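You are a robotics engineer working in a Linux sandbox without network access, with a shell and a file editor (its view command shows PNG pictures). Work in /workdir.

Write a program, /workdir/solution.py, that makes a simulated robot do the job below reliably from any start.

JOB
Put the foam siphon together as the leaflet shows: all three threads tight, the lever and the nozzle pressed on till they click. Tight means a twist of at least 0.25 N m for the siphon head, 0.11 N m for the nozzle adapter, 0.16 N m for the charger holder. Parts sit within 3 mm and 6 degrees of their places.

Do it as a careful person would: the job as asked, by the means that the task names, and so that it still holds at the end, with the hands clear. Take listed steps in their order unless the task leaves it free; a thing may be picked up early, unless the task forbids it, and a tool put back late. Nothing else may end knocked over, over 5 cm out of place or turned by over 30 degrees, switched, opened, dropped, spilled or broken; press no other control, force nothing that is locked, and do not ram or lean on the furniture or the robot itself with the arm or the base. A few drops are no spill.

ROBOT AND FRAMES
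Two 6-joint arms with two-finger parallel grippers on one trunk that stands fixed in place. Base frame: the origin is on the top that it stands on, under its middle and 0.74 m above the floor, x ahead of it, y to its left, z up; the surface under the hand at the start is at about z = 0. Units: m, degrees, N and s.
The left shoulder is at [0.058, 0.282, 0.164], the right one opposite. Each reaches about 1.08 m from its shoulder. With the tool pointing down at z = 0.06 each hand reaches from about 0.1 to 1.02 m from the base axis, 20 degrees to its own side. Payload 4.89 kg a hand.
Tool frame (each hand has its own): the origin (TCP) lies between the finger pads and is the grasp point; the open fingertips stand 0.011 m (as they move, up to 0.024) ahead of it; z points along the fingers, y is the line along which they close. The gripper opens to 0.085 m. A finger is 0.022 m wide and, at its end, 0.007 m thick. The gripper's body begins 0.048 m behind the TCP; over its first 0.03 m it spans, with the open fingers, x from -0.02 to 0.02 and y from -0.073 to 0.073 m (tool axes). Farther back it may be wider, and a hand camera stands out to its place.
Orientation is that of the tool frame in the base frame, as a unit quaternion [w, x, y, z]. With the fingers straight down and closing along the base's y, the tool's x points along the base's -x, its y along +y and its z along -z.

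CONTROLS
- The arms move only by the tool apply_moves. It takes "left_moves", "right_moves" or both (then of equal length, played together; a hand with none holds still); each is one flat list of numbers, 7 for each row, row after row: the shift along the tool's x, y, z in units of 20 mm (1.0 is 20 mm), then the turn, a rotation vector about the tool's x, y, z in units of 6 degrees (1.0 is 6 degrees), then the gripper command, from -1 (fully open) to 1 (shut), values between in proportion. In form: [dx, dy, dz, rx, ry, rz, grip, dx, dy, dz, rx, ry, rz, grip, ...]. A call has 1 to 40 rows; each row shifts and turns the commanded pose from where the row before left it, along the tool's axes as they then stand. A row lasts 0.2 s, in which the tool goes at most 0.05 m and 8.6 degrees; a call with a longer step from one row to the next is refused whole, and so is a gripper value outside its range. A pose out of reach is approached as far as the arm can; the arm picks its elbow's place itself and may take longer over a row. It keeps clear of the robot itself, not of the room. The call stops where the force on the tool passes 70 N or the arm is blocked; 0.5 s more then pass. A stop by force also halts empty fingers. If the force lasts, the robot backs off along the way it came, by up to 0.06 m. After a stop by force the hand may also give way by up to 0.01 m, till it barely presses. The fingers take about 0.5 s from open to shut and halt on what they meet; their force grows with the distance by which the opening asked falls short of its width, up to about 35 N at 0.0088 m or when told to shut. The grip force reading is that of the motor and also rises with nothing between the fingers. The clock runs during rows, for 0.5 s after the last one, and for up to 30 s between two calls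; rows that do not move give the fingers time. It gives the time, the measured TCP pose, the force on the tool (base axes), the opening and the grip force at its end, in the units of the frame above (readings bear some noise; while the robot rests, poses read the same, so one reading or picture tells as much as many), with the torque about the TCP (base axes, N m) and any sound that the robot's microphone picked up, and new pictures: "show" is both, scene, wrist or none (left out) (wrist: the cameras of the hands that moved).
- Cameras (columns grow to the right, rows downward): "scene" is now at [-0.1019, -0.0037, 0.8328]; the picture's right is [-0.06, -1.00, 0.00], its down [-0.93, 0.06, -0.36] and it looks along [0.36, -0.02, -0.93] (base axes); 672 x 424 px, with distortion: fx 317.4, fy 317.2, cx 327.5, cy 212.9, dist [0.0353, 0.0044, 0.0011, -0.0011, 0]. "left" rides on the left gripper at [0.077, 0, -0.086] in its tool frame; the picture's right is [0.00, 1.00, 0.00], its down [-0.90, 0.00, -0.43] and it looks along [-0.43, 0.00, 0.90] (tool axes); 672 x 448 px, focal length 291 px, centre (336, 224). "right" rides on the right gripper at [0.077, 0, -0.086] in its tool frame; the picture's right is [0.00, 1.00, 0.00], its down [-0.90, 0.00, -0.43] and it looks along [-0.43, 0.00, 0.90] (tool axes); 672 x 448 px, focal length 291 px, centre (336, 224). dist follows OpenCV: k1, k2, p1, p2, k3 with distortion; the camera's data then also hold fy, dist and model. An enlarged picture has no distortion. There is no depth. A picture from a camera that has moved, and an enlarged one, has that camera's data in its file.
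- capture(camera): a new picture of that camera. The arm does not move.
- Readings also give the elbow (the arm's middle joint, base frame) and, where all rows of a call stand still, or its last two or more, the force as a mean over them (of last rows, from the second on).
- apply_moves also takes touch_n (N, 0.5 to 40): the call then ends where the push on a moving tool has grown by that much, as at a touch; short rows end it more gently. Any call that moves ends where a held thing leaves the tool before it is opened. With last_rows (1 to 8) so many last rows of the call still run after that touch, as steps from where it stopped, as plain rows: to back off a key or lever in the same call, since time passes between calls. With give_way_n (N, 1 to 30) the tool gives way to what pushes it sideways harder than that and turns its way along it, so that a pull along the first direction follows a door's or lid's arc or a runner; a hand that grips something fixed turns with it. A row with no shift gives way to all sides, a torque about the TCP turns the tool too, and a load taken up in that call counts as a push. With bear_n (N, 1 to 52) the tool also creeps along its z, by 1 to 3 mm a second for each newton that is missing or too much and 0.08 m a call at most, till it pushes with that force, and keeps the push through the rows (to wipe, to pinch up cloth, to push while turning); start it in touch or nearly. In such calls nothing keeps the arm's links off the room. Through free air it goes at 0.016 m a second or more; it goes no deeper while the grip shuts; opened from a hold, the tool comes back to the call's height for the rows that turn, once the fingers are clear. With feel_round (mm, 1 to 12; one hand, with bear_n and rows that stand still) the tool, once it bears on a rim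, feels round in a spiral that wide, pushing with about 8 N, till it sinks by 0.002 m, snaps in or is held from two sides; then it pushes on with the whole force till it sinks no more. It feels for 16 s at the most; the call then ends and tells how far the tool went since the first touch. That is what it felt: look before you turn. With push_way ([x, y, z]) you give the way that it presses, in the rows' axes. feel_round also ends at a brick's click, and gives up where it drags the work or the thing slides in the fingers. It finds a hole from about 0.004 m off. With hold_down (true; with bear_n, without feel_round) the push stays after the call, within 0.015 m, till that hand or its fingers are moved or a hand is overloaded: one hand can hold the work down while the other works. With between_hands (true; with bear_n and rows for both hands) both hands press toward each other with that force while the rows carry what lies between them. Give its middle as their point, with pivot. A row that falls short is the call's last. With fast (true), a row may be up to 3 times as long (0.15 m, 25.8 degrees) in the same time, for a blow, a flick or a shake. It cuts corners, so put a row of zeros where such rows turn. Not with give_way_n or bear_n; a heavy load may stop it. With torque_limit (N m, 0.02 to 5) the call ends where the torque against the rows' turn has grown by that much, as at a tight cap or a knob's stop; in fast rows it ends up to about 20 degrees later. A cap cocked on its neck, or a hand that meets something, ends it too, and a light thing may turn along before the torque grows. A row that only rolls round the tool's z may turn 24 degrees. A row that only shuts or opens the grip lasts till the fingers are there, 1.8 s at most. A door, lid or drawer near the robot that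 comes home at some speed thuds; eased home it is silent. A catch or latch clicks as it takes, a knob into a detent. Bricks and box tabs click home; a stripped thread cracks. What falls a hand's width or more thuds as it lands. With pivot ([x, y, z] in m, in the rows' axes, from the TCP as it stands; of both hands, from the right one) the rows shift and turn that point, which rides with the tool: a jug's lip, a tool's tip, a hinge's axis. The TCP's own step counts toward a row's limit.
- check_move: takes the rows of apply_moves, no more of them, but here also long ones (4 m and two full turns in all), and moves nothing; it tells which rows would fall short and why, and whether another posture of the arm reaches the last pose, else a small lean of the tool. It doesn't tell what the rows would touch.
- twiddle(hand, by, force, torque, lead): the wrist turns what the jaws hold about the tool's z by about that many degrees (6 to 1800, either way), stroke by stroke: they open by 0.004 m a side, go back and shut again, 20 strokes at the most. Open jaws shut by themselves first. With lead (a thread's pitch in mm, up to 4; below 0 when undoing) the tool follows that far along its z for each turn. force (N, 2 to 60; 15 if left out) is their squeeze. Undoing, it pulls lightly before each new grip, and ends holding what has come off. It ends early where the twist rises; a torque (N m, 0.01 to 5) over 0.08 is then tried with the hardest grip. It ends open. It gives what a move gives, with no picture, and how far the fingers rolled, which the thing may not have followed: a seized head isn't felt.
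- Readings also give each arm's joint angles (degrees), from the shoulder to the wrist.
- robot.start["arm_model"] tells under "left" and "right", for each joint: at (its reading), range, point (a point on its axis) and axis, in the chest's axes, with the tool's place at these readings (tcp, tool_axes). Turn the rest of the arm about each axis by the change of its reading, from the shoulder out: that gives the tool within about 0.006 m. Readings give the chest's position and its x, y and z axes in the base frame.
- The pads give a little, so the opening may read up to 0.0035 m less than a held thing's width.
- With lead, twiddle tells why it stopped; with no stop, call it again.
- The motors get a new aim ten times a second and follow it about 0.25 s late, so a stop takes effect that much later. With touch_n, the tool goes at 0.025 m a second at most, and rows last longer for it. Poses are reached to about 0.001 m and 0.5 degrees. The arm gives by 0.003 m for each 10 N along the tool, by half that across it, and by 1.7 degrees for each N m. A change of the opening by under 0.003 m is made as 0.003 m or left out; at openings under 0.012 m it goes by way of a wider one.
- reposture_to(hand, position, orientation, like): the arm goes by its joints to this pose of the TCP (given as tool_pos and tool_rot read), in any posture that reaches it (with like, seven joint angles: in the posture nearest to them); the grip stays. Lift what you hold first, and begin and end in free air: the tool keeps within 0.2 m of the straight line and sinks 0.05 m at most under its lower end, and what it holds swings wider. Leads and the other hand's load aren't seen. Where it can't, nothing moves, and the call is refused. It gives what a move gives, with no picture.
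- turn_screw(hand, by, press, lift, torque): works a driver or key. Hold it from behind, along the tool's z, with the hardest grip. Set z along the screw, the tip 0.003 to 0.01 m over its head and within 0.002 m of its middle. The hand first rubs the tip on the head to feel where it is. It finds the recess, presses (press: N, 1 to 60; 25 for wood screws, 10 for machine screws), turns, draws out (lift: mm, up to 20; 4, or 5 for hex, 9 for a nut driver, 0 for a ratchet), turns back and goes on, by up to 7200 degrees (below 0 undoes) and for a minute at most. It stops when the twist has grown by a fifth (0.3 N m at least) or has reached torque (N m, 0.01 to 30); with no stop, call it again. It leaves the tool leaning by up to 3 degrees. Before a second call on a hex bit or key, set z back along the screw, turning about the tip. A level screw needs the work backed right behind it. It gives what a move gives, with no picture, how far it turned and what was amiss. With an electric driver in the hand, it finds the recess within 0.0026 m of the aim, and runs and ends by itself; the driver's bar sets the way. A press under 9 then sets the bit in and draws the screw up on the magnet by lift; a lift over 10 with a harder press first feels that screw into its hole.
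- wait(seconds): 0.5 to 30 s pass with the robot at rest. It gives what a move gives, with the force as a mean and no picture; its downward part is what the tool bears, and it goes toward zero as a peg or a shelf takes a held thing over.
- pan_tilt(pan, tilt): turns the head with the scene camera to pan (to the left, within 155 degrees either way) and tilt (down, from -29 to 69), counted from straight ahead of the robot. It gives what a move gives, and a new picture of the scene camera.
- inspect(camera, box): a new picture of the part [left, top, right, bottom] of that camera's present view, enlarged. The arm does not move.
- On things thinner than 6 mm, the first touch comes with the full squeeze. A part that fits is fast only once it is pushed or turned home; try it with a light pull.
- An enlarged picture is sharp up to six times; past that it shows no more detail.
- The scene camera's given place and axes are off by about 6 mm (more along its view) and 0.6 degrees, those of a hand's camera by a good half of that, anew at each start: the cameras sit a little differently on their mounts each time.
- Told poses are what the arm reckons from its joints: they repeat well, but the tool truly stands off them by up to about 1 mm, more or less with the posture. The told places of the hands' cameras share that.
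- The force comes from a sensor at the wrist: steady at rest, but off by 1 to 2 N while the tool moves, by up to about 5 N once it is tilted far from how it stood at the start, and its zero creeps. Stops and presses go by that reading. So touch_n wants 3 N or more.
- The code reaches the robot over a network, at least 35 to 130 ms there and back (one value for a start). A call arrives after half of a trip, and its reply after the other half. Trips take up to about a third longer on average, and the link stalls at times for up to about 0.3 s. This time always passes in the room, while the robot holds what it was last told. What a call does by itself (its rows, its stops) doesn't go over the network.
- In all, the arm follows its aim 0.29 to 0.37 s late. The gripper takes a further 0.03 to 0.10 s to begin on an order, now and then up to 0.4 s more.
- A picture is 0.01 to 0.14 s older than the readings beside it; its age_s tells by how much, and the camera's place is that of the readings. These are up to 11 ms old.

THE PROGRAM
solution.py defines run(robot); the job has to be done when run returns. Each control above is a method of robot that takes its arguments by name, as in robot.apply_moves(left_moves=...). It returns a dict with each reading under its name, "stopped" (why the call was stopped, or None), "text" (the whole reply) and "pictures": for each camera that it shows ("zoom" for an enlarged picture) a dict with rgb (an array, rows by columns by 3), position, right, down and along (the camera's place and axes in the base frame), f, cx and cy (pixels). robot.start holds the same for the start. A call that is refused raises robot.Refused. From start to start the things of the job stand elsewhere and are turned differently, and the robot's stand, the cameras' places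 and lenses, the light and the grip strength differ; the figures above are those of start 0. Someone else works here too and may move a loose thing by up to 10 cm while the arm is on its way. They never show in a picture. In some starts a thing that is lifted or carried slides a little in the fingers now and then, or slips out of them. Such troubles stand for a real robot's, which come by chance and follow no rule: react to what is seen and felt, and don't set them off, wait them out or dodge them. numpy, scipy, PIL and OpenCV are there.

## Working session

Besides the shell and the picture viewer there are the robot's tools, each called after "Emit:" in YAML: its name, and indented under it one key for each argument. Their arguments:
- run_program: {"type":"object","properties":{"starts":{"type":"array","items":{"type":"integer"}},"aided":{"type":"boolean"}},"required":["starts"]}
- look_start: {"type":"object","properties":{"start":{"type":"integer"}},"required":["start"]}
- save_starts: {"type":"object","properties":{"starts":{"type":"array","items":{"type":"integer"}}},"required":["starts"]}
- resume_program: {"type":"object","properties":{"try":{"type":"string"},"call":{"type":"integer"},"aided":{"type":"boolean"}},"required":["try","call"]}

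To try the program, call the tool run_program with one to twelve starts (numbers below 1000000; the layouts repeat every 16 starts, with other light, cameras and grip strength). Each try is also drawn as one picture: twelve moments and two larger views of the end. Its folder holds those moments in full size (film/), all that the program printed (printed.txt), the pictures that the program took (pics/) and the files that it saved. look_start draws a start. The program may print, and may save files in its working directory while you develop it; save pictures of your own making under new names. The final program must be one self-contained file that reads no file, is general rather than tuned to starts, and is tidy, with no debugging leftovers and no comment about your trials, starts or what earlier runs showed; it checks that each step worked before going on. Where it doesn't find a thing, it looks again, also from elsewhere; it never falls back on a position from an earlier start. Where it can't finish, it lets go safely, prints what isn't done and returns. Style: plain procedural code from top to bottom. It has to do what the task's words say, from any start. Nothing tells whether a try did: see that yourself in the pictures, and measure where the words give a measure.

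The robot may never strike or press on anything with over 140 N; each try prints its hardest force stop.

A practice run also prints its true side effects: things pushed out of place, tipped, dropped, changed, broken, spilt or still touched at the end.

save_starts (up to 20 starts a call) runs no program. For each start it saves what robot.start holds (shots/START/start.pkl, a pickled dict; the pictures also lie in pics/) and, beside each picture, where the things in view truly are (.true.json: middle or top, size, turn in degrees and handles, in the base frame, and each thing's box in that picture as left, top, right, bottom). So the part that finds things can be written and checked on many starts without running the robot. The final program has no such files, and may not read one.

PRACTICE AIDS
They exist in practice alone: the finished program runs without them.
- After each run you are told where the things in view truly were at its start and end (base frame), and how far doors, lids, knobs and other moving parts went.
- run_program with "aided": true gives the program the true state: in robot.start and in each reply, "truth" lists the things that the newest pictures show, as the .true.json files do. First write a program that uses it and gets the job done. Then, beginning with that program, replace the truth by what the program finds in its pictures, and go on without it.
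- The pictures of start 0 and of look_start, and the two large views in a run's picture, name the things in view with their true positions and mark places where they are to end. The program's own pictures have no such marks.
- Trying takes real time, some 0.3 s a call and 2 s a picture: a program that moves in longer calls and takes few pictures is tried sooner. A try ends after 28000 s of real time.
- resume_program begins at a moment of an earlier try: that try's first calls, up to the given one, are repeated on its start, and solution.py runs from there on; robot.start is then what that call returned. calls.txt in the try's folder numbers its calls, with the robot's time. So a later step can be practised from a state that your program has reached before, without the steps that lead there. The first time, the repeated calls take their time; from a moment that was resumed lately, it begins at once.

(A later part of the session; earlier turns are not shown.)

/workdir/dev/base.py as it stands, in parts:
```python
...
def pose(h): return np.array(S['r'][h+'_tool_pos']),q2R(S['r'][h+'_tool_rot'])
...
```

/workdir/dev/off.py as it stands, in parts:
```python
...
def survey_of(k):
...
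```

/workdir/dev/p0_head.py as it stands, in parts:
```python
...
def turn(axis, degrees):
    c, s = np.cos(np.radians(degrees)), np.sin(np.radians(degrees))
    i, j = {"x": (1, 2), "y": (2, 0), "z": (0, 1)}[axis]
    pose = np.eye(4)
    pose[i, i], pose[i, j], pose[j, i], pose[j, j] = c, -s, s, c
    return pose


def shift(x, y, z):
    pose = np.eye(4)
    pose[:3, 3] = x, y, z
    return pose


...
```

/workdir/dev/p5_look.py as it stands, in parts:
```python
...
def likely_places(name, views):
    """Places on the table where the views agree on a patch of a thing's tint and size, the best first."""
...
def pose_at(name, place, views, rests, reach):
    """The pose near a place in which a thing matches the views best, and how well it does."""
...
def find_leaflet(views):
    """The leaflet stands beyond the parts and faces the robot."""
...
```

```bash
cd /workdir; cat dev/p4_camera.py dev/p5_look.py
```

```text
# ---------------------------------------------------------------- pictures, and fitting shapes to them

def told_camera(picture):
    told = shift(*picture["position"])
    axes = np.array([picture["right"], picture["down"], picture["along"]], float).T
    told[:3, :3] = Rotation.from_matrix(axes).as_matrix()
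    return told


def make_view(hand, picture):
    """A picture with the pose of the tool, and with the parts of the robot that may hide things in it."""
    ends, radii, _ = arm_rods(hand, W.q[hand])
    robot = [rod_balls(a, b, radius) for (a, b), radius in zip(ends[:4], radii)]
    robot += [MAST, arm_balls(OTHER[hand], W.q[OTHER[hand]], W.opening[OTHER[hand]])]
    return SimpleNamespace(hand=hand, tool=told_camera(picture) @ inverse(W.told_mount[hand]), opening=W.opening[hand],
                           rgb=np.array(picture["rgb"], np.uint8), f=picture["f"], robot=np.vstack(robot),
                           middle=np.array([picture["cx"], picture["cy"]]) - 0.5, edges={})


def camera_of(view):
    return view.tool @ W.mount[view.hand]


def project(view, points):
    local = apply(inverse(camera_of(view)), points)
    return view.middle + view.f * local[..., :2] / np.maximum(local[..., 2:], 1e-3)


def in_frame(view, pixels, border=3):
    return np.all((pixels > border) & (pixels < np.array(view.rgb.shape[1::-1]) - 1 - border), axis=-1)


def sample(image, pixels):
    """The picture's values at a table (rows by columns) of places."""
    return cv2.remap(image, pixels.astype(np.float32), None, cv2.INTER_LINEAR, borderMode=cv2.BORDER_REPLICATE)


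def solid_outline(solid, eye, spacing):
    """Points, directions and weights of the lines that a solid shows to an eye, all in the solid's frame."""
    lines, rings = [], []
    if solid.profile is None:
        sides = np.array([eye < solid.box[0], eye > solid.box[1]])
        for k, a, b in itertools.product(range(3), (0, 1), (0, 1)):
            i, j = (k + 1) % 3, (k + 2) % 3
            ends = solid.box.copy()
            ends[:, i], ends[:, j] = solid.box[a, i], solid.box[b, j]
            if sides[a, i] or sides[b, j]:
                lines.append((*ends, 0.5 if sides[a, i] and sides[b, j] else 1))
    else:
        corners, normals = solid.profile, solid.normals
        bearing, reach = np.arctan2(eye[1], eye[0]), np.hypot(eye[0], eye[1])
        for (r, z), (r2, z2), normal, before in zip(corners, np.roll(corners, -1, 0), normals, np.roll(normals, 1, 0)):
            cosine = (normal @ (r, z - eye[2])) / (normal[0] * reach + 1e-12)
            for phi in bearing + np.arccos(cosine) * np.array([1, -1]) if abs(cosine) < 1 and r + r2 else ():
                u = np.array([np.cos(phi), np.sin(phi)])
                lines.append((np.r_[r * u, z], np.r_[r2 * u, z2], 1))
            phi = bearing + np.linspace(0, 2 * np.pi, int(2 * np.pi * r / spacing), endpoint=False)
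            toward = np.c_[reach * np.cos(phi - bearing) - r, np.full(len(phi), eye[2] - z)]
            facing = (toward @ normal > 0).astype(int) + (toward @ before > 0)
            weight = np.where(facing == 1, 1.0, np.where(facing == 2, 0.5 * (normal @ before < 0.85), 0))
            rings.append(np.c_[r * np.cos(phi), r * np.sin(phi), 0 * phi + z, -np.sin(phi), np.cos(phi), 0 * phi, weight])
    for a, b, weight in lines:
        count = round(np.linalg.norm(b - a) / spacing)
        shares = (np.arange(count)[:, None] + 0.5) / max(count, 1)
        rings.append(np.c_[a + shares * (b - a), np.tile([*unit(b - a), weight], (count, 1))])
    rows = np.vstack(rings)
    return rows[rows[:, 6] > 0]


def behind_boxes(boxes, points, eye):
    way = (eye - points + 1e-9)[:, None, None, :]
    shares = (boxes[None] - points[:, None, None, :]) / way
    enter, leave = shares.min(2).max(2), shares.max(2).min(2)
    return ((enter < leave) & (leave > 0) & (enter < 1)).any(1)


def behind_balls(balls, points, eye):
    away, ranges = np.linalg.norm(balls[:, :3] - eye, axis=1), np.linalg.norm(points - eye, axis=1)
    toward, sights = (balls[:, :3] - eye) / away[:, None], (points - eye) / ranges[:, None]
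    width = np.arcsin(np.minimum(balls[:, 3] / away, 1))
    middle = unit(sights.sum(0))
    near = toward @ middle > np.cos(width + np.arccos((sights @ middle).min(initial=1)))
    return ((sights @ toward[near].T > np.cos(width[near])) & ((away + balls[:, 3])[near] < ranges[:, None])).any(1)


SIGHT_STEPS = np.r_[np.arange(0.0005, 0.03, 0.001), np.arange(0.03, 0.09, 0.002)][:, None, None]


def behind_solid(solid, points, eye):
    if solid.profile is None:
        return behind_boxes(solid.box[None] + np.array([[0.0002], [-0.0002]]), points, eye)
    ray = (points + SIGHT_STEPS * unit(eye - points)) / CELL
    rows = np.clip(ray[..., 2] - solid.box[0, 2] / CELL + 2.5, 0, solid.cells.shape[0] - 1).astype(int)
    columns = np.minimum(np.hypot(ray[..., 0], ray[..., 1]) + 0.5, solid.cells.shape[1] - 1).astype(int)
    return solid.cells[rows, columns].any(0)


def outline(shape, pose, view, spacing, blockers=None):
    """The lines of a shape that a view should show: points and directions in the shape's frame, and weights."""
    camera = camera_of(view)[:3, 3]
    eye = apply(inverse(pose), camera)
    rows = []
    for solid in shape.solids:
        part = solid_outline(solid, apply(inverse(solid.pose), eye), spacing)
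        rows.append(np.c_[apply(solid.pose, part[:, :3]), part[:, 3:6] @ solid.pose[:3, :3].T, part[:, 6]])
    rows = np.vstack(rows)
    rows = rows[in_frame(view, project(view, apply(pose, rows[:, :3])))]
    for solid in shape.solids:
        to_solid = inverse(solid.pose)
        rows = rows[~behind_solid(solid, apply(to_solid, rows[:, :3]), apply(to_solid, eye))]
    if blockers is not None:
        points, to_tool = apply(pose, rows[:, :3]), inverse(view.tool)
        hidden = behind_boxes(hand_boxes(view.opening)[:-1], apply(to_tool, points), apply(to_tool, camera))
        rows = rows[~hidden & ~behind_balls(np.vstack([blockers, view.robot]), points, camera)]
    return rows[:, :3], rows[:, 3:6], rows[:, 6]


def pixels_and_normals(view, pose, points, directions):
    pixels = project(view, apply(pose, points))
    along = unit(project(view, apply(pose, points + 1e-4 * directions)) - pixels)
    return pixels, along[:, ::-1] * (1, -1)


def find_edges(view, pixels, normals, reach):
    """For each point, how far along its normal the nearest clear edge lies (pixels), and how clear it is."""
    blur = 1.5 if view.f > 600 else 0.7
    if "smooth" not in view.edges:
        view.edges["smooth"] = cv2.GaussianBlur(view.rgb.astype(np.float32), (0, 0), blur)
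    steps = np.arange(-np.ceil(reach) - 3, np.ceil(reach) + 4)
    across = pixels[:, None] + steps[:, None] * normals[:, None]
    along = blur * normals[:, None, ::-1] * (1, -1)
    profile = sum(sample(view.edges["smooth"], across + k * along) for k in (-2, -1, 0, 1, 2)) / 5
    slope = np.linalg.norm(profile[:, 2:] - profile[:, :-2], axis=2) / 2
    before, here, after = slope[:, :-2], slope[:, 1:-1], slope[:, 2:]
    offsets = steps[2:-2] + np.clip(0.5 * (before - after) / (before - 2 * here + after - 1e-6), -0.5, 0.5)
    clear = ((here >= before) & (here > after)) * here ** 2 / (here ** 2 + (5 / blur) ** 2)
    best = np.argmax(clear * here ** 0.25 * np.exp(-2 * (offsets / reach) ** 2), axis=1)
    rows = np.arange(len(pixels))
    return offsets[rows, best], clear[rows, best]


def fit(shape, pose, views, spread, reaches=(0.002, 0.0012, 0.0007, 0.0004), blockers=None, spacing=0.0012):
    """Move a shape till its lines lie on the pictures' edges. Gives the pose and the share of lines that do.

    The pose may stray from the given one by about spread (three shifts, three turns in degrees, in its own axes).
    """
    spread = np.array(spread) * (1, 1, 1, np.pi / 180, np.pi / 180, np.pi / 180)
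    expected, agreement = pose, 0.0
    for reach in reaches:
        outlines = [outline(shape, pose, view, spacing, blockers) for view in views]
        for _ in range(3):
            matrix, pull, agreed, total = np.diag(spread ** -2), untwist(inverse(pose) @ expected) / spread ** 2, 0, 1e-9
            for view, (points, directions, weights) in zip(views, outlines):
                if len(points) < 5:
                    continue
                camera = camera_of(view)
                local = apply(inverse(camera) @ pose, points)
                pixels, normals = pixels_and_normals(view, pose, points, directions)
                window = max(reach * view.f / np.median(local[:, 2]), 1.5)
                offsets, clear = find_edges(view, pixels, normals, window)
                push = np.c_[normals, -(normals * local[:, :2]).sum(1) / local[:, 2]] * view.f / local[:, 2:]
                push = push @ camera[:3, :3].T @ pose[:3, :3]
                rates = np.c_[push, np.cross(points, push)]
                agrees = weights * clear / (1 + (1.6 * offsets / window) ** 4)
                trust = agrees * 6 / window ** 2 * min(1, 60 / len(points))
                matrix, pull = matrix + (rates.T * trust) @ rates, pull + (rates.T * trust) @ offsets
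                agreed, total = agreed + agrees.sum(), total + weights.sum()
            pose, agreement = pose @ twist(np.linalg.solve(matrix, pull)), agreed / total
    return pose, agreement


def edge_map(view, level):
    """Where a picture, halved so many times, has edges, and their direction (as a doubled angle)."""
    if level not in view.edges:
        image = view.rgb.astype(np.float32)
        for _ in range(level):
            image = cv2.pyrDown(image)
        image = cv2.GaussianBlur(image, (0, 0), 0.7)
        dx, dy = (cv2.Sobel(image, -1, i, 1 - i, scale=1 / 8) for i in (1, 0))
        xx, yy, xy = (dx * dx).sum(2), (dy * dy).sum(2), (dx * dy).sum(2)
        scale = xx + yy + 30 + 0.5 * cv2.GaussianBlur(xx + yy, (0, 0), 1.5)
        view.edges[level] = np.dstack([xx - yy, 2 * xy]) / scale[..., None]
    return view.edges[level]


def grid(step, x, y, z=0.0):
    """Shifts in steps of this size, up to x, y and z either way."""
    ticks = [step * np.arange(-round(size / step), round(size / step) + 1) for size in (x, y, z)]
    return np.array(list(itertools.product(*ticks)))


def search(shape, pose, views, shifts, step, blockers=None, tint=None):
    """The shift (base frame) that brings a shape's lines best onto edges, and its body onto a tint. With its score."""
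    def shifted_pixels(view, points):
        camera = camera_of(view)
        local = apply(inverse(camera) @ pose, points).astype(np.float32) + (shifts @ camera[:3, :3]).astype(np.float32)[:, None]
        return view.middle.astype(np.float32) + np.float32(view.f) * local[..., :2] / local[..., 2:]

    edges, tinted, total = np.zeros(len(shifts)), 0, 20
    for view in views:
        points, directions, weights = outline(shape, pose, view, max(2 * step, shape.size / 25), blockers)
        if len(points) < 5:
            continue
        _, normals = pixels_and_normals(view, pose, points, directions)
        scale = view.f / apply(inverse(camera_of(view)) @ pose, shape.middle)[2]
        level = int(np.clip(np.round(np.log2(0.8 * step * abs(scale))), 0, 4))
        doubled = np.c_[normals[:, 0] ** 2 - normals[:, 1] ** 2, 2 * normals[:, 0] * normals[:, 1]] * weights[:, None]
        found = sample(edge_map(view, level), shifted_pixels(view, points) / 2 ** level)
        edges, total = edges + found.reshape(len(shifts), -1) @ doubled.ravel().astype(np.float32), total + weights.sum()
        if tint:
            tinted = tinted + sample(tint_map(view, tint), shifted_pixels(view, shape.balls[:, :3])).mean(1)
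    scores = edges / total + 0.4 * tinted / len(views)
    return shift(*shifts[np.argmax(scores)]) @ pose, scores.max()


# ---------------------------------------------------------------- looking

def look(hand, box=None):
    """A new view from a hand's camera, enlarged to a box of its picture if one is given."""
    if box is None:
        return make_view(hand, W.robot.capture(camera=hand)["pictures"][hand])
    return make_view(hand, W.robot.inspect(camera=hand, box=[int(edge) for edge in box])["pictures"]["zoom"])


def pad_views(hand):
    """Enlarged views of the open finger pads, as seen in the tool frame."""
    views = [look(hand, box) for box in ((130, 250, 310, 410), (362, 250, 542, 410))]
    for view in views:
        view.tool = np.eye(4)
    return views


def true_camera(hand, views):
    """Find how the camera sits on its mount from where it sees the pads. Tells whether they showed clearly."""
    W.mount[hand] = W.told_mount[hand]
    guesses = [search(PADS, shift(0, 0, z), views, grid(0.001, 0.013, 0.013, 0.001), 0.001)[0] for z in np.arange(-0.015, 0.016, 0.003)]
    fits = [fit(PADS, guess, views, (0.005, 0.005, 0.005, 1, 1, 1), (0.001, 0.0005, 0.00025, 0.00015), None, 0.0005) for guess in guesses]
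    pads, agreement = max(fits, key=lambda result: result[1])
    W.mount[hand] = inverse(pads) @ W.told_mount[hand]
    return agreement


# Tints as shares of red and green, how far they may be off, and brightness relative to the table.
TINTS = {"red": (0.70, 0.15, 0.22, 0.08, 1.4), "blue": (0.14, 0.32, 0.07, 0.7, 1.4), "navy": (0.13, 0.28, 0.08, 0.25, 0.7),
         "green": (0.21, 0.53, 0.12, 0.25, 1.5), "gold": (0.50, 0.39, 0.11, 0.15, 1.8), "black": (0.31, 0.32, 0.09, 0, 0.3),
         "dark": (0.33, 0.33, 0.09, 0, 0.62), "white": (0.34, 0.335, 0.04, 1.3, 9), "shiny": (0.34, 0.33, 0.08, 0, 9)}
TABLE_STEP = 0.003
TABLE = np.dstack(np.meshgrid(np.arange(-0.06, 0.6, TABLE_STEP), np.arange(-0.62, 0.6, TABLE_STEP), 0.0))


def balls_of(names):
    return np.vstack([np.zeros((0, 4))] + [moved(W.pose[name], SHAPES[name].balls) for name in names if name in W.pose])


def paint_box(image, view, pose, box, value):
    corners = project(view, apply(pose, list(itertools.product(*box.T))))
    cv2.fillConvexPoly(image, cv2.convexHull(np.clip(corners, -5000, 5000).astype(np.int32)), value)


def free_map(view, blockers):
    """Where a picture shows neither the robot nor these balls."""
    free = np.ones(view.rgb.shape[:2], np.float32)
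    for box in hand_boxes(view.opening)[:-1]:
        paint_box(free, view, view.tool, box + [[-0.001], [0.001]], 0)
    balls = np.vstack([view.robot, blockers])
    depths = apply(inverse(camera_of(view)), balls[:, :3])[:, 2]
    balls, depths = balls[depths > 0.05], depths[depths > 0.05]
    for pixel, radius in zip(project(view, balls[:, :3]).astype(int).tolist(), view.f * balls[:, 3] / depths):
        cv2.circle(free, pixel, int(1.15 * radius + 1), 0, -1)
    return free


def tint_map(view, tint):
    """Where a picture has a tint that is not just that of a rack."""
    racks = tuple(rack for rack in ("black rack", "white rack") if rack in W.pose)
    if (tint, racks) not in view.edges:
        rgb = cv2.GaussianBlur(view.rgb.astype(np.float32), (0, 0), 0.6) / W.table_colour[view.hand] + np.float32(0.03)
        light = rgb.mean(2)
        red, green, off, darkest, brightest = TINTS[tint]
        found = np.hypot(rgb[..., 0] / 3 / light - red, rgb[..., 1] / 3 / light - green) < off
        found &= (light > darkest) & (light < brightest)
        kernel = np.ones((2 * int(view.f / 200) + 3,) * 2, np.uint8)
        if tint == "shiny":
            glints, streaks = (cv2.morphologyEx(light, way, kernel) for way in (cv2.MORPH_TOPHAT, cv2.MORPH_BLACKHAT))
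            found &= (glints > 0.09) | (streaks > 0.12) | (light > 1.9) | (rgb[..., 0] > 1.13 * rgb[..., 2])
        for rack in racks:
            plate = np.zeros(light.shape, np.uint8)
            paint_box(plate, view, W.pose[rack], SHAPES[rack].solids[0].box * 1.02, 1)
            if plate.any():
                ratio = light / np.median(light[plate > 0])
                found &= (plate == 0) | (ratio > 1.3 if rack == "black rack" else np.abs(ratio - 0.98) > 0.09)
        found = found.astype(np.float32)
        view.edges[tint, racks] = cv2.morphologyEx(found, cv2.MORPH_CLOSE, kernel, iterations=2) if tint == "shiny" else found
    return view.edges[tint, racks]


def likely_places(name, views):
    """Places on the table where the views agree on a patch of a thing's tint and size, the best first."""
    shape = SHAPES[name]
    cells = TABLE + (0, 0, shape.height)
    blockers = balls_of(set(W.pose) - {name})
    tinted, seen = 0, 0.7
    for view in views:
        pixels = project(view, cells)
        free = sample(free_map(view, blockers[blockers[:, 2] > 0.008] + (0, 0, 0, 0.003)), pixels) * in_frame(view, pixels)
        tinted, seen = tinted + free * sample(tint_map(view, shape.tint), pixels), seen + free
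    width = max(0.2 * min(shape.size, 0.06 if name in PARTS else 0.2) / TABLE_STEP, 1)
    patch = cv2.GaussianBlur(tinted / seen, (0, 0), width) - cv2.GaussianBlur(tinted / seen, (0, 0), 3 * width)
    peaks = (patch == cv2.dilate(patch, np.ones((2 * int(2 * width) + 1,) * 2))) & (patch > 0.3 * patch.max())
    places = np.c_[cells[peaks], patch[peaks]][np.argsort(-patch[peaks])]
    taken = np.vstack([blockers, MAST] + [(*shoulder(hand)[:2], 0.02, 0.09) for hand in HANDS])
    taken = taken[(taken[:, 2] > 0.008) & ((taken[:, 2] < 0.05) | (taken[:, 0] > 0.4))]
    return places[(cdist(places[:, :2], taken[:, :2]) - taken[:, 3]).min(1) > (name != "gasket") * 0.11 - 0.1]


def support_height(point):
    """The height of the table, or of the rack's plate, under a point."""
    for rack in {"black rack", "white rack"} & set(W.pose):
        plate = SHAPES[rack].solids[0].box[1]
        if np.all(np.abs(apply(inverse(W.pose[rack]), point)[:2]) < plate[:2]):
            return plate[2]
    return 0.0


def resting_poses(name, place, rest):
    """The poses in which a thing may rest on one of its sides at a place."""
    shape = SHAPES[name]
    balls = moved(rest @ shift(*-shape.middle), shape.balls)
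    height = support_height(place) - (balls[:, 2] - 0.9 * balls[:, 3]).min()
    round_on_end = len(shape.solids) == 1 and shape.solids[0].profile is not None and abs(rest[2, 2]) > 0.99
    yaws = [0] if round_on_end else np.arange(0, 360, 15 if name in PARTS else 6)
    return [shift(*place[:2], height) @ turn("z", yaw) @ rest @ shift(*-shape.middle) for yaw in yaws]


def middle_of(name, pose=None):
    return apply(W.pose[name] if pose is None else pose, SHAPES[name].middle)


def clearest(views, point, blockers, count):
    """The views that show a point from nearest by."""
    def shows(view):
        eye, to_tool = camera_of(view)[:3, 3], inverse(view.tool)
        return (in_frame(view, project(view, point), 15)
                and not behind_balls(np.vstack([blockers, view.robot]), point[None], eye)[0]
                and not behind_boxes(hand_boxes(view.opening)[:-1], apply(to_tool, point[None]), apply(to_tool, eye))[0])
    return sorted(filter(shows, views), key=lambda view: np.linalg.norm(camera_of(view)[:3, 3] - point) / view.f)[:count]


def tint_share(name, pose, views):
    """How much of a thing at this pose would have its tint."""
    points = moved(pose, SHAPES[name].balls)[None, :, :3]
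    return np.mean([sample(tint_map(view, SHAPES[name].tint), project(view, points)).mean() for view in views])


def pose_at(name, place, views, rests, reach):
    """The pose near a place in which a thing matches the views best, and how well it does."""
    shape, blockers = SHAPES[name], balls_of(set(PARTS) - {name})
    views = clearest(views, place, blockers, 5 if name in PARTS else 8)
    if len(views) < 1 + (name in PARTS):
        return None, 0.0
    step = reach / 8
    found = [search(shape, pose, views, grid(step, reach, reach), step, blockers, shape.tint)
             for rest in rests for pose in resting_poses(name, place, rest)]
    fits = []
    for pose, _ in sorted(found, key=lambda guess: -guess[1])[:6]:
        pose, _ = search(shape, pose, views, grid(0.002, 0.004, 0.004, 0.008 if name in PARTS else 0), 0.002, blockers, shape.tint)
        spread = (0.004, 0.004, 0.004, 8, 8, 8) if name in PARTS else (0.01, 0.01, 0.0002, 0.1, 0.1, 5)
        pose, agreement = fit(shape, pose, views, spread, (0.004, 0.003, 0.002, 0.0015), blockers, shape.size / 25)
        fits.append((pose, agreement * min(1, 1.25 * tint_share(name, pose, views))))
    return max(fits, key=lambda result: result[1])


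def find_leaflet(views):
    """The leaflet stands beyond the parts and faces the robot."""
    shape, blockers = SHAPES["leaflet"], np.zeros((0, 4))
    views = [view for view in views if camera_of(view)[0, 3] > 0.24]
    found = [search(shape, shift(0.58, y, 0) @ turn("z", yaw), views, grid(0.006, 0.09, 0.06), 0.006, blockers)
             for y in np.arange(-0.24, 0.37, 0.12) for yaw in range(-120, -59, 3)]
    fits = [fit(shape, pose, views, (0.01, 0.01, 0.0002, 0.1, 0.1, 3), (0.008, 0.005, 0.003), blockers, 0.008)
            for pose, _ in sorted(found, key=lambda guess: -guess[1])[:4]]
    return max(fits, key=lambda result: result[1])
```

```bash
cd /workdir; cat dev/t_survey.py dev/off.py dev/mont.py; cat /tmp/v.py
```

```text
import pickle, time
LOOKOUTS = [(0.33, 0.10, 0.27, 0, 0), (0.36, -0.10, 0.27, -90, 0), (0.30, -0.30, 0.27, -90, 0), (0.20, -0.12, 0.27, -180, 0), (0.22, -0.20, 0.25, -135, -20),
             (0.36, 0.06, 0.27, -180, 0)]
def run(robot):
    begin(robot); out=[]; pads={h:[] for h in HANDS}; truth={}
    for h in HANDS: straight(h,raised(W.tool[h],max(0.01,.36-W.tool[h][2,3])))
    first='right' if W.tool['right'][1,3]+W.tool['left'][1,3]<0 else 'left'
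    park(first); park(OTHER[first])
    for h in HANDS:
        s=SIDE[h]
        for i,(x,y,z,yaw,pitch) in enumerate(LOOKOUTS):
            try: travel(h,shift(x,s*y,z)@turn('z',s*yaw)@turn('y',-pitch)@DOWN)
            except Trouble as e: print(h,x,y,yaw,e); continue
            r=robot.capture(camera=h)
            v=make_view(h,r['pictures'][h]); v.q=dict(W.q); out.append(v)
            for t in r.get('truth',[]): truth[t['name']]=t
            if i in (1,5): pads[h]+=pad_views(h)
        park(h)
    pickle.dump((out,pads,truth),open('out.pkl','wb'))
import pickle,sys,glob,time,os
os.chdir('/workdir'); sys.path.insert(0,'dev')
from mont import mont
for f in sorted(glob.glob('dev/p[0-9]*.py')): exec(compile(open(f).read(),f,'exec'))
np.set_printoptions(precision=4,suppress=True,linewidth=160)
def fake(start=0):
    s=pickle.load(open(f'shots/{start}/start.pkl','rb')); begin(SimpleNamespace(start=s))
def mkview(h,T,p,opening=0.085):
    W.tool[h]=T; W.opening[h]=opening; return make_view(h,p)
def load_survey(d):
    o,t=pickle.load(open(d+'/out.pkl','rb')); fake()
    return [mkview(h,T,p) for h,T,p in o if h in HANDS],[mkview(h[:-1],T,p) for h,T,p in o if h not in HANDS],t
def draw(view,shape,pose,spacing=0.0007,blockers=None,gamma=0.8,im=None,up=1,col=None):
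    if im is None:
        im=(255*(view.rgb[:,:,::-1]/255)**gamma).astype('uint8').copy()
        if up!=1: im=cv2.resize(im,None,fx=up,fy=up,interpolation=cv2.INTER_CUBIC)
    P,T,w=outline(shape,pose,view,spacing,blockers)
    for u,k in zip((project(view,apply(pose,P))+.5)*up-.5,w): cv2.circle(im,tuple((u*16).astype(int)),12,col or ((0,0,255) if k>.6 else (0,255,0)),-1,cv2.LINE_AA,4)
    return im
def mm(p): return (untwist(p)*[1e3,1e3,1e3,57.3,57.3,57.3]).round(2)
NAMES={'bottle':'siphon bottle','sieve':'infusion sieve','gasket':'head gasket','head':'siphon head','valve':'piston valve','adapter':'nozzle adapter','charger':'gas charger','holder':'charger holder','nozzle':'foam nozzle','lever':'siphon lever','black rack':'sieve rack','white rack':'charger rack','blue rack':'valve rack','leaflet':'siphon leaflet'}
def survey_of(k):
    d=glob.glob(f'runs/00[89]_start{k}')[0]; V,pads,t=pickle.load(open(d+'/out.pkl','rb')); fake(k)
    for v in V:
        W.q=v.q; w=make_view(v.hand,dict(position=v.told[:3,3],right=v.told[:3,0],down=v.told[:3,1],along=v.told[:3,2],rgb=v.rgb,f=v.f,cx=v.middle[0]+.5,cy=v.middle[1]+.5))
        v.tool,v.robot=w.tool,w.robot
    c=f'/tmp/mountc{k}.pkl'
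    if not os.path.exists(c):
        for h in HANDS:
            for v in pads[h]: v.tool=np.eye(4)
            print('cal',k,h,round(true_camera(h,pads[h]),2),mm(inverse(W.told_mount[h])@W.mount[h]))
        pickle.dump(W.mount,open(c,'wb'))
    W.mount=pickle.load(open(c,'rb')); W.q={h:PARKED for h in HANDS}; W.tool={h:link_frames(h,PARKED)[-1] for h in HANDS}
    return V,{n:t[v] for n,v in NAMES.items() if v in t}
import sys,cv2,numpy as np
def mont(files,cols,out='/tmp/a.png',size=(672,448),gamma=1.0):
    ims=[]
    for f in files:
        im=cv2.imread(f) if isinstance(f,str) else f
        s=min(size[0]/im.shape[1],size[1]/im.shape[0]); im=cv2.resize(im,None,fx=s,fy=s,interpolation=cv2.INTER_AREA)
        c=np.zeros((size[1],size[0],3),np.uint8); c[:im.shape[0],:im.shape[1]]=im[:size[1],:size[0]]
        c=(255*(c/255.)**gamma).astype(np.uint8)
        if isinstance(f,str): cv2.putText(c,f.split('/')[-1][:-4],(4,14),0,0.5,(0,255,255),1)
        ims.append(c)
    while len(ims)%cols: ims.append(np.zeros_like(ims[0]))
    cv2.imwrite(out,np.vstack([np.hstack(ims[i:i+cols]) for i in range(0,len(ims),cols)]))
if __name__=='__main__':
    w=int(sys.argv[2]); mont(sys.argv[4:],int(sys.argv[1]),size=(w,w*2//3),gamma=float(sys.argv[3]))
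exec(open('dev/off.py').read())
order=['blue rack','black rack','white rack','bottle','gasket','nozzle','charger','holder','head','sieve','lever','valve','adapter']
for k in map(int,sys.argv[1:]):
    V,t=survey_of(k); t0=time.time(); out=[]
    W.table_colour={h:np.median([np.median(v.rgb[:270].reshape(-1,3),0) for v in V if v.hand==h],0).astype(np.float32) for h in HANDS}
    e=t['leaflet']; W.pose['leaflet'],a=find_leaflet(V); (f"leaf {a:.2f} {mm(inverse(shift(*e['centre'][:2],0)@turn('z',e['yaw']))@W.pose['leaflet'])[[0,1,5]].round()} {time.time()-t0:.0f}s")
    for n in order:
        P=likely_places(n,V); e=t.get(n); t1=time.time()
        R=[pose_at(n,p[:3],V,SHAPES[n].rests[:3 if n=='lever' else 1],.024 if n in('gasket','bottle') else .016 if n in PARTS else .04) for p in P[:4]]
        R=[(i,)+r for i,r in enumerate(R) if r[0] is not None]; R.sort(key=lambda r:-r[2]-.5*P[r[0],3])
        if not R: out.append(n+' NONE '+str(P)); continue
        W.pose[n]=R[0][1]
        if n=='blue rack': W.pose['soda gun']=shift(*R[0][1][:3,3])@turn('z',-90)
        err=np.linalg.norm(middle_of(n)-e['centre'])*1000 if e else 0
        yaw=(heading(W.pose[n][:3,0])-e['yaw']+180)%360-180 if e and n in('head','black rack','white rack') else 0
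        if n in('head','sieve','lever','adapter','valve') or err>3.5: out.append(f"{n[:5]}{(P[:2,3]*100).round().astype(int)}#{R[0][0]} {R[0][2]*100:.0f}/{R[1][2]*100 if len(R)>1 else 0:.0f}"+(f" ERR{err:.0f}" if err>3.5 else '')+(f" YAW{yaw:.0f}" if abs(yaw)>3 else ''))
    print(k,round(time.time()-t0),' '.join(out),flush=True)
```

```bash
cd /workdir; ls start0/pics; ls pics | head; ls runs/008_start0 runs/008_start0/pics | head -50
```

```text
000_left.json
000_left.png
000_right.json
000_right.png
000_scene.json
000_scene.png
runs/008_start0:
calls.txt
film
film.png
out.pkl
pics
printed.txt
solution.py

runs/008_start0/pics:
000_left.json
000_left.png
000_right.json
000_right.png
000_scene.json
000_scene.png
010_left.json
010_left.png
013_left.json
013_left.png
014_zoom.json
014_zoom.png
015_zoom.json
015_zoom.png
017_left.json
017_left.png
023_left.json
023_left.png
027_left.json
027_left.png
028_zoom.json
028_zoom.png
029_zoom.json
029_zoom.png
036_right.json
036_right.png
040_right.json
040_right.png
041_zoom.json
041_zoom.png
042_zoom.json
042_zoom.png
044_right.json
044_right.png
050_right.json
050_right.png
054_right.json
054_right.png
055_zoom.json
055_zoom.png
```

View /workdir/start0/pics/000_scene.png

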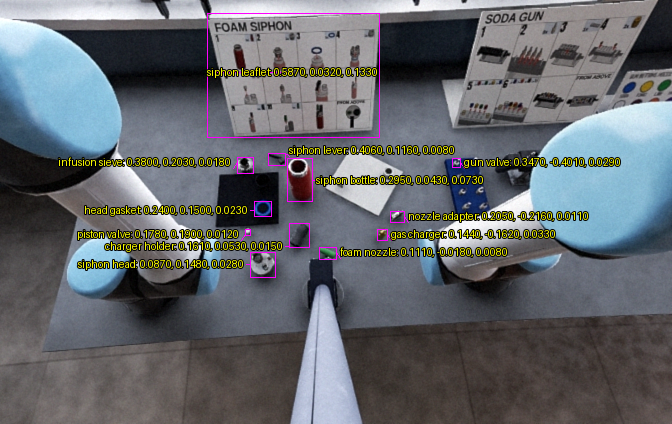

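```bash
cd /workdir; head -c 900 runs/008_start0/calls.txt; echo; tail -3 runs/008_start0/calls.txt | cut -c1-200; python3 -c "
import pickle
s=pickle.load(open('shots/0/start.pkl','rb'))
for h in ('left','right'):
    m=s['arm_model'][h]
    print(h, m.keys() if isinstance(m,dict) else type(m))
    for j in m['joints'] if 'joints' in m else []: print(j)
print([k for k in s])
"; cat runs/008_start0/printed.txt | head; python3 -c "
import json;print(json.dumps(json.load(open('/workdir/shots/0/pics/000_scene.true.json')))[:900])"
```

```text
1 1.5 s apply_moves
2 2.8 s apply_moves
3 8.9 s apply_moves
4 14.7 s apply_moves
5 20.8 s apply_moves
6 22.1 s apply_moves
7 22.1 s capture
8 25.9 s apply_moves
9 25.9 s capture
10 25.9 s inspect
11 26.0 s inspect
12 28.3 s apply_moves
13 28.4 s capture
14 29.3 s apply_moves
15 30.2 s apply_moves
16 31.1 s apply_moves
17 34.8 s apply_moves
18 34.9 s capture
19 37.2 s apply_moves
20 38.5 s apply_moves
21 38.5 s capture
22 38.5 s inspect
23 38.6 s inspect
24 47.3 s apply_moves
25 48.6 s apply_moves
26 49.9 s apply_moves
27 56.1 s apply_moves
28 56.1 s capture
29 59.8 s apply_moves
30 61.1 s apply_moves
31 61.2 s capture
32 61.2 s inspect
33 61.3 s inspect
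34 63.6 s apply_moves
35 63.6 s capture
36 64.5 s apply_moves
37 65.5 s apply_moves
38 66.4 s apply_moves
39 69.7 s apply_moves
40 69.7 s capture
41 72.0 s apply_moves
42 73.3 s apply_moves
43 73.4 s capture
44 73.4 s inspect
45 73.5 s in
45 73.5 s inspect
46 82.2 s apply_moves
47 83.5 s apply_moves
left dict_keys(['at', 'range', 'point', 'axis', 'slides', 'tcp', 'tool_axes'])
right dict_keys(['at', 'range', 'point', 'axis', 'slides', 'tcp', 'tool_axes'])
['stopped', 'text', 'clock', 'left_tool_pos', 'left_tool_rot', 'left_contact_force', 'left_moment', 'left_opening', 'left_gripper_force', 'left_joint angles', 'left_elbow', 'right_tool_pos', 'right_tool_rot', 'right_contact_force', 'right_moment', 'right_opening', 'right_gripper_force', 'right_joint angles', 'right_elbow', 'chest position', 'chest axes', 'head pan, tilt', 'pictures', 'arm_model']
left 0.22 -0.2 -135 the left arm is held up: None clock: 31.1
left_tool_pos: [0.2968, -0.2963, 0.2695]
left_tool_rot: [0.0, 0.718, 0.696, 0.009]
left_contact_force: [-0.3, -0.1, 0.1]
left_moment: [0.02, -0.04, 0.0]
left_opening: 0.0851
left_gripper_force: 0.1
left_joint angles: [61.8, 36.5, 0.0, 52.6, 88.7, 91.0, -30.0]
left_elbow: [0.173, 0.1939, 
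right 0.22 -0.2 -135 the right arm is held up: None clock: 66.4
{"time_s": 0.0, "things": [{"name": "siphon bottle", "centre": [0.295, 0.043, 0.073], "size": [0.058, 0.058, 0.146], "yaw": -170.0, "tilt": 0, "foot_top_z": [0.0, 0.146], "box": [287, 158, 312, 201]}, {"name": "infusion sieve", "centre": [0.38, 0.203, 0.018], "size": [0.044, 0.044, 0.036], "yaw": -84.0, "tilt": 0, "foot_top_z": [0.0, 0.036], "box": [237, 157, 253, 173]}, {"name": "head gasket", "centre": [0.24, 0.15, 0.023], "size": [0.044, 0.044, 0.005], "yaw": 90.0, "tilt": 0, "foot_top_z": [0.02, 0.025], "box": [254, 201, 271, 216]}, {"name": "piston valve", "centre": [0.178, 0.19, 0.012], "size": [0.012, 0.012, 0.024], "yaw": 179.0, "tilt": 0, "foot_top_z": [0.0, 0.024], "box": [245, 229, 250, 235]}, {"name": "gas charger", "centre": [0.144, -0.162, 0.033], "size": [0.018, 0.018, 0.065], "yaw": 38.0, "tilt": 0, "foot_top_z": [0.0, 0.065], "box": [377, 229, 387, 240]}, {"name": "sipho
```

```bash
cd /workdir; python3 -c "
import pickle
s=pickle.load(open('shots/0/start.pkl','rb'))
for h in ('left','right'):
    m=s['arm_model'][h]
    print(h, m['at'], m['range'])
"; cat > /tmp/h.py <<'E'
exec(open('dev/off.py').read())
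import pickle
# cache the survey results of all layouts
order=['blue rack','black rack','white rack','bottle','gasket','nozzle','charger','holder','head','sieve','lever','valve','adapter']
for k in map(int,sys.argv[1:]):
    V,t=survey_of(k); t0=time.time()
    W.table_colour={h:np.median([np.median(v.rgb[:270].reshape(-1,3),0) for v in V if v.hand==h],0).astype(np.float32) for h in HANDS}
    W.pose['leaflet'],a=find_leaflet(V)
    for n in order:
        P=likely_places(n,V)
        R=[pose_at(n,p[:3],V,SHAPES[n].rests[:3 if n=='lever' else 1],.024 if n in('gasket','bottle') else .016 if n in PARTS else .04) for p in P[:4]]
        R=[(i,)+r for i,r in enumerate(R) if r[0] is not None]; R.sort(key=lambda r:-r[2]-.5*P[r[0],3])
        W.pose[n]=R[0][1]
        if n=='blue rack': W.pose['soda gun']=shift(*R[0][1][:3,3])@turn('z',-90)
    pickle.dump((W.pose,W.mount,W.table_colour,t),open(f'dev/cache/layout{k}.pkl','wb'))
E
mkdir -p dev/cache; export OMP_NUM_THREADS=1; (python3 /tmp/h.py 0 1 2 3 4 5 6 7 > /tmp/h0.log 2>&1 &) ; (python3 /tmp/h.py 8 9 10 11 12 13 14 15 > /tmp/h1.log 2>&1 &); sleep 1; echo started
```

```text
left [1.01, 9.77, 0.0, 85.82, 95.62, 89.98, 1.02] [[-170.0, 170.0], [-95.0, 112.0], [0.0, 0.0], [2.0, 164.0], [-66.0, 273.0], [-170.0, 170.0], [-175.0, 175.0]]
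right [3.88, -5.13, 0.0, 86.43, 81.3, 90.0, 3.89] [[-170.0, 170.0], [-95.0, 112.0], [0.0, 0.0], [2.0, 164.0], [-66.0, 273.0], [-170.0, 170.0], [-175.0, 175.0]]
started
```

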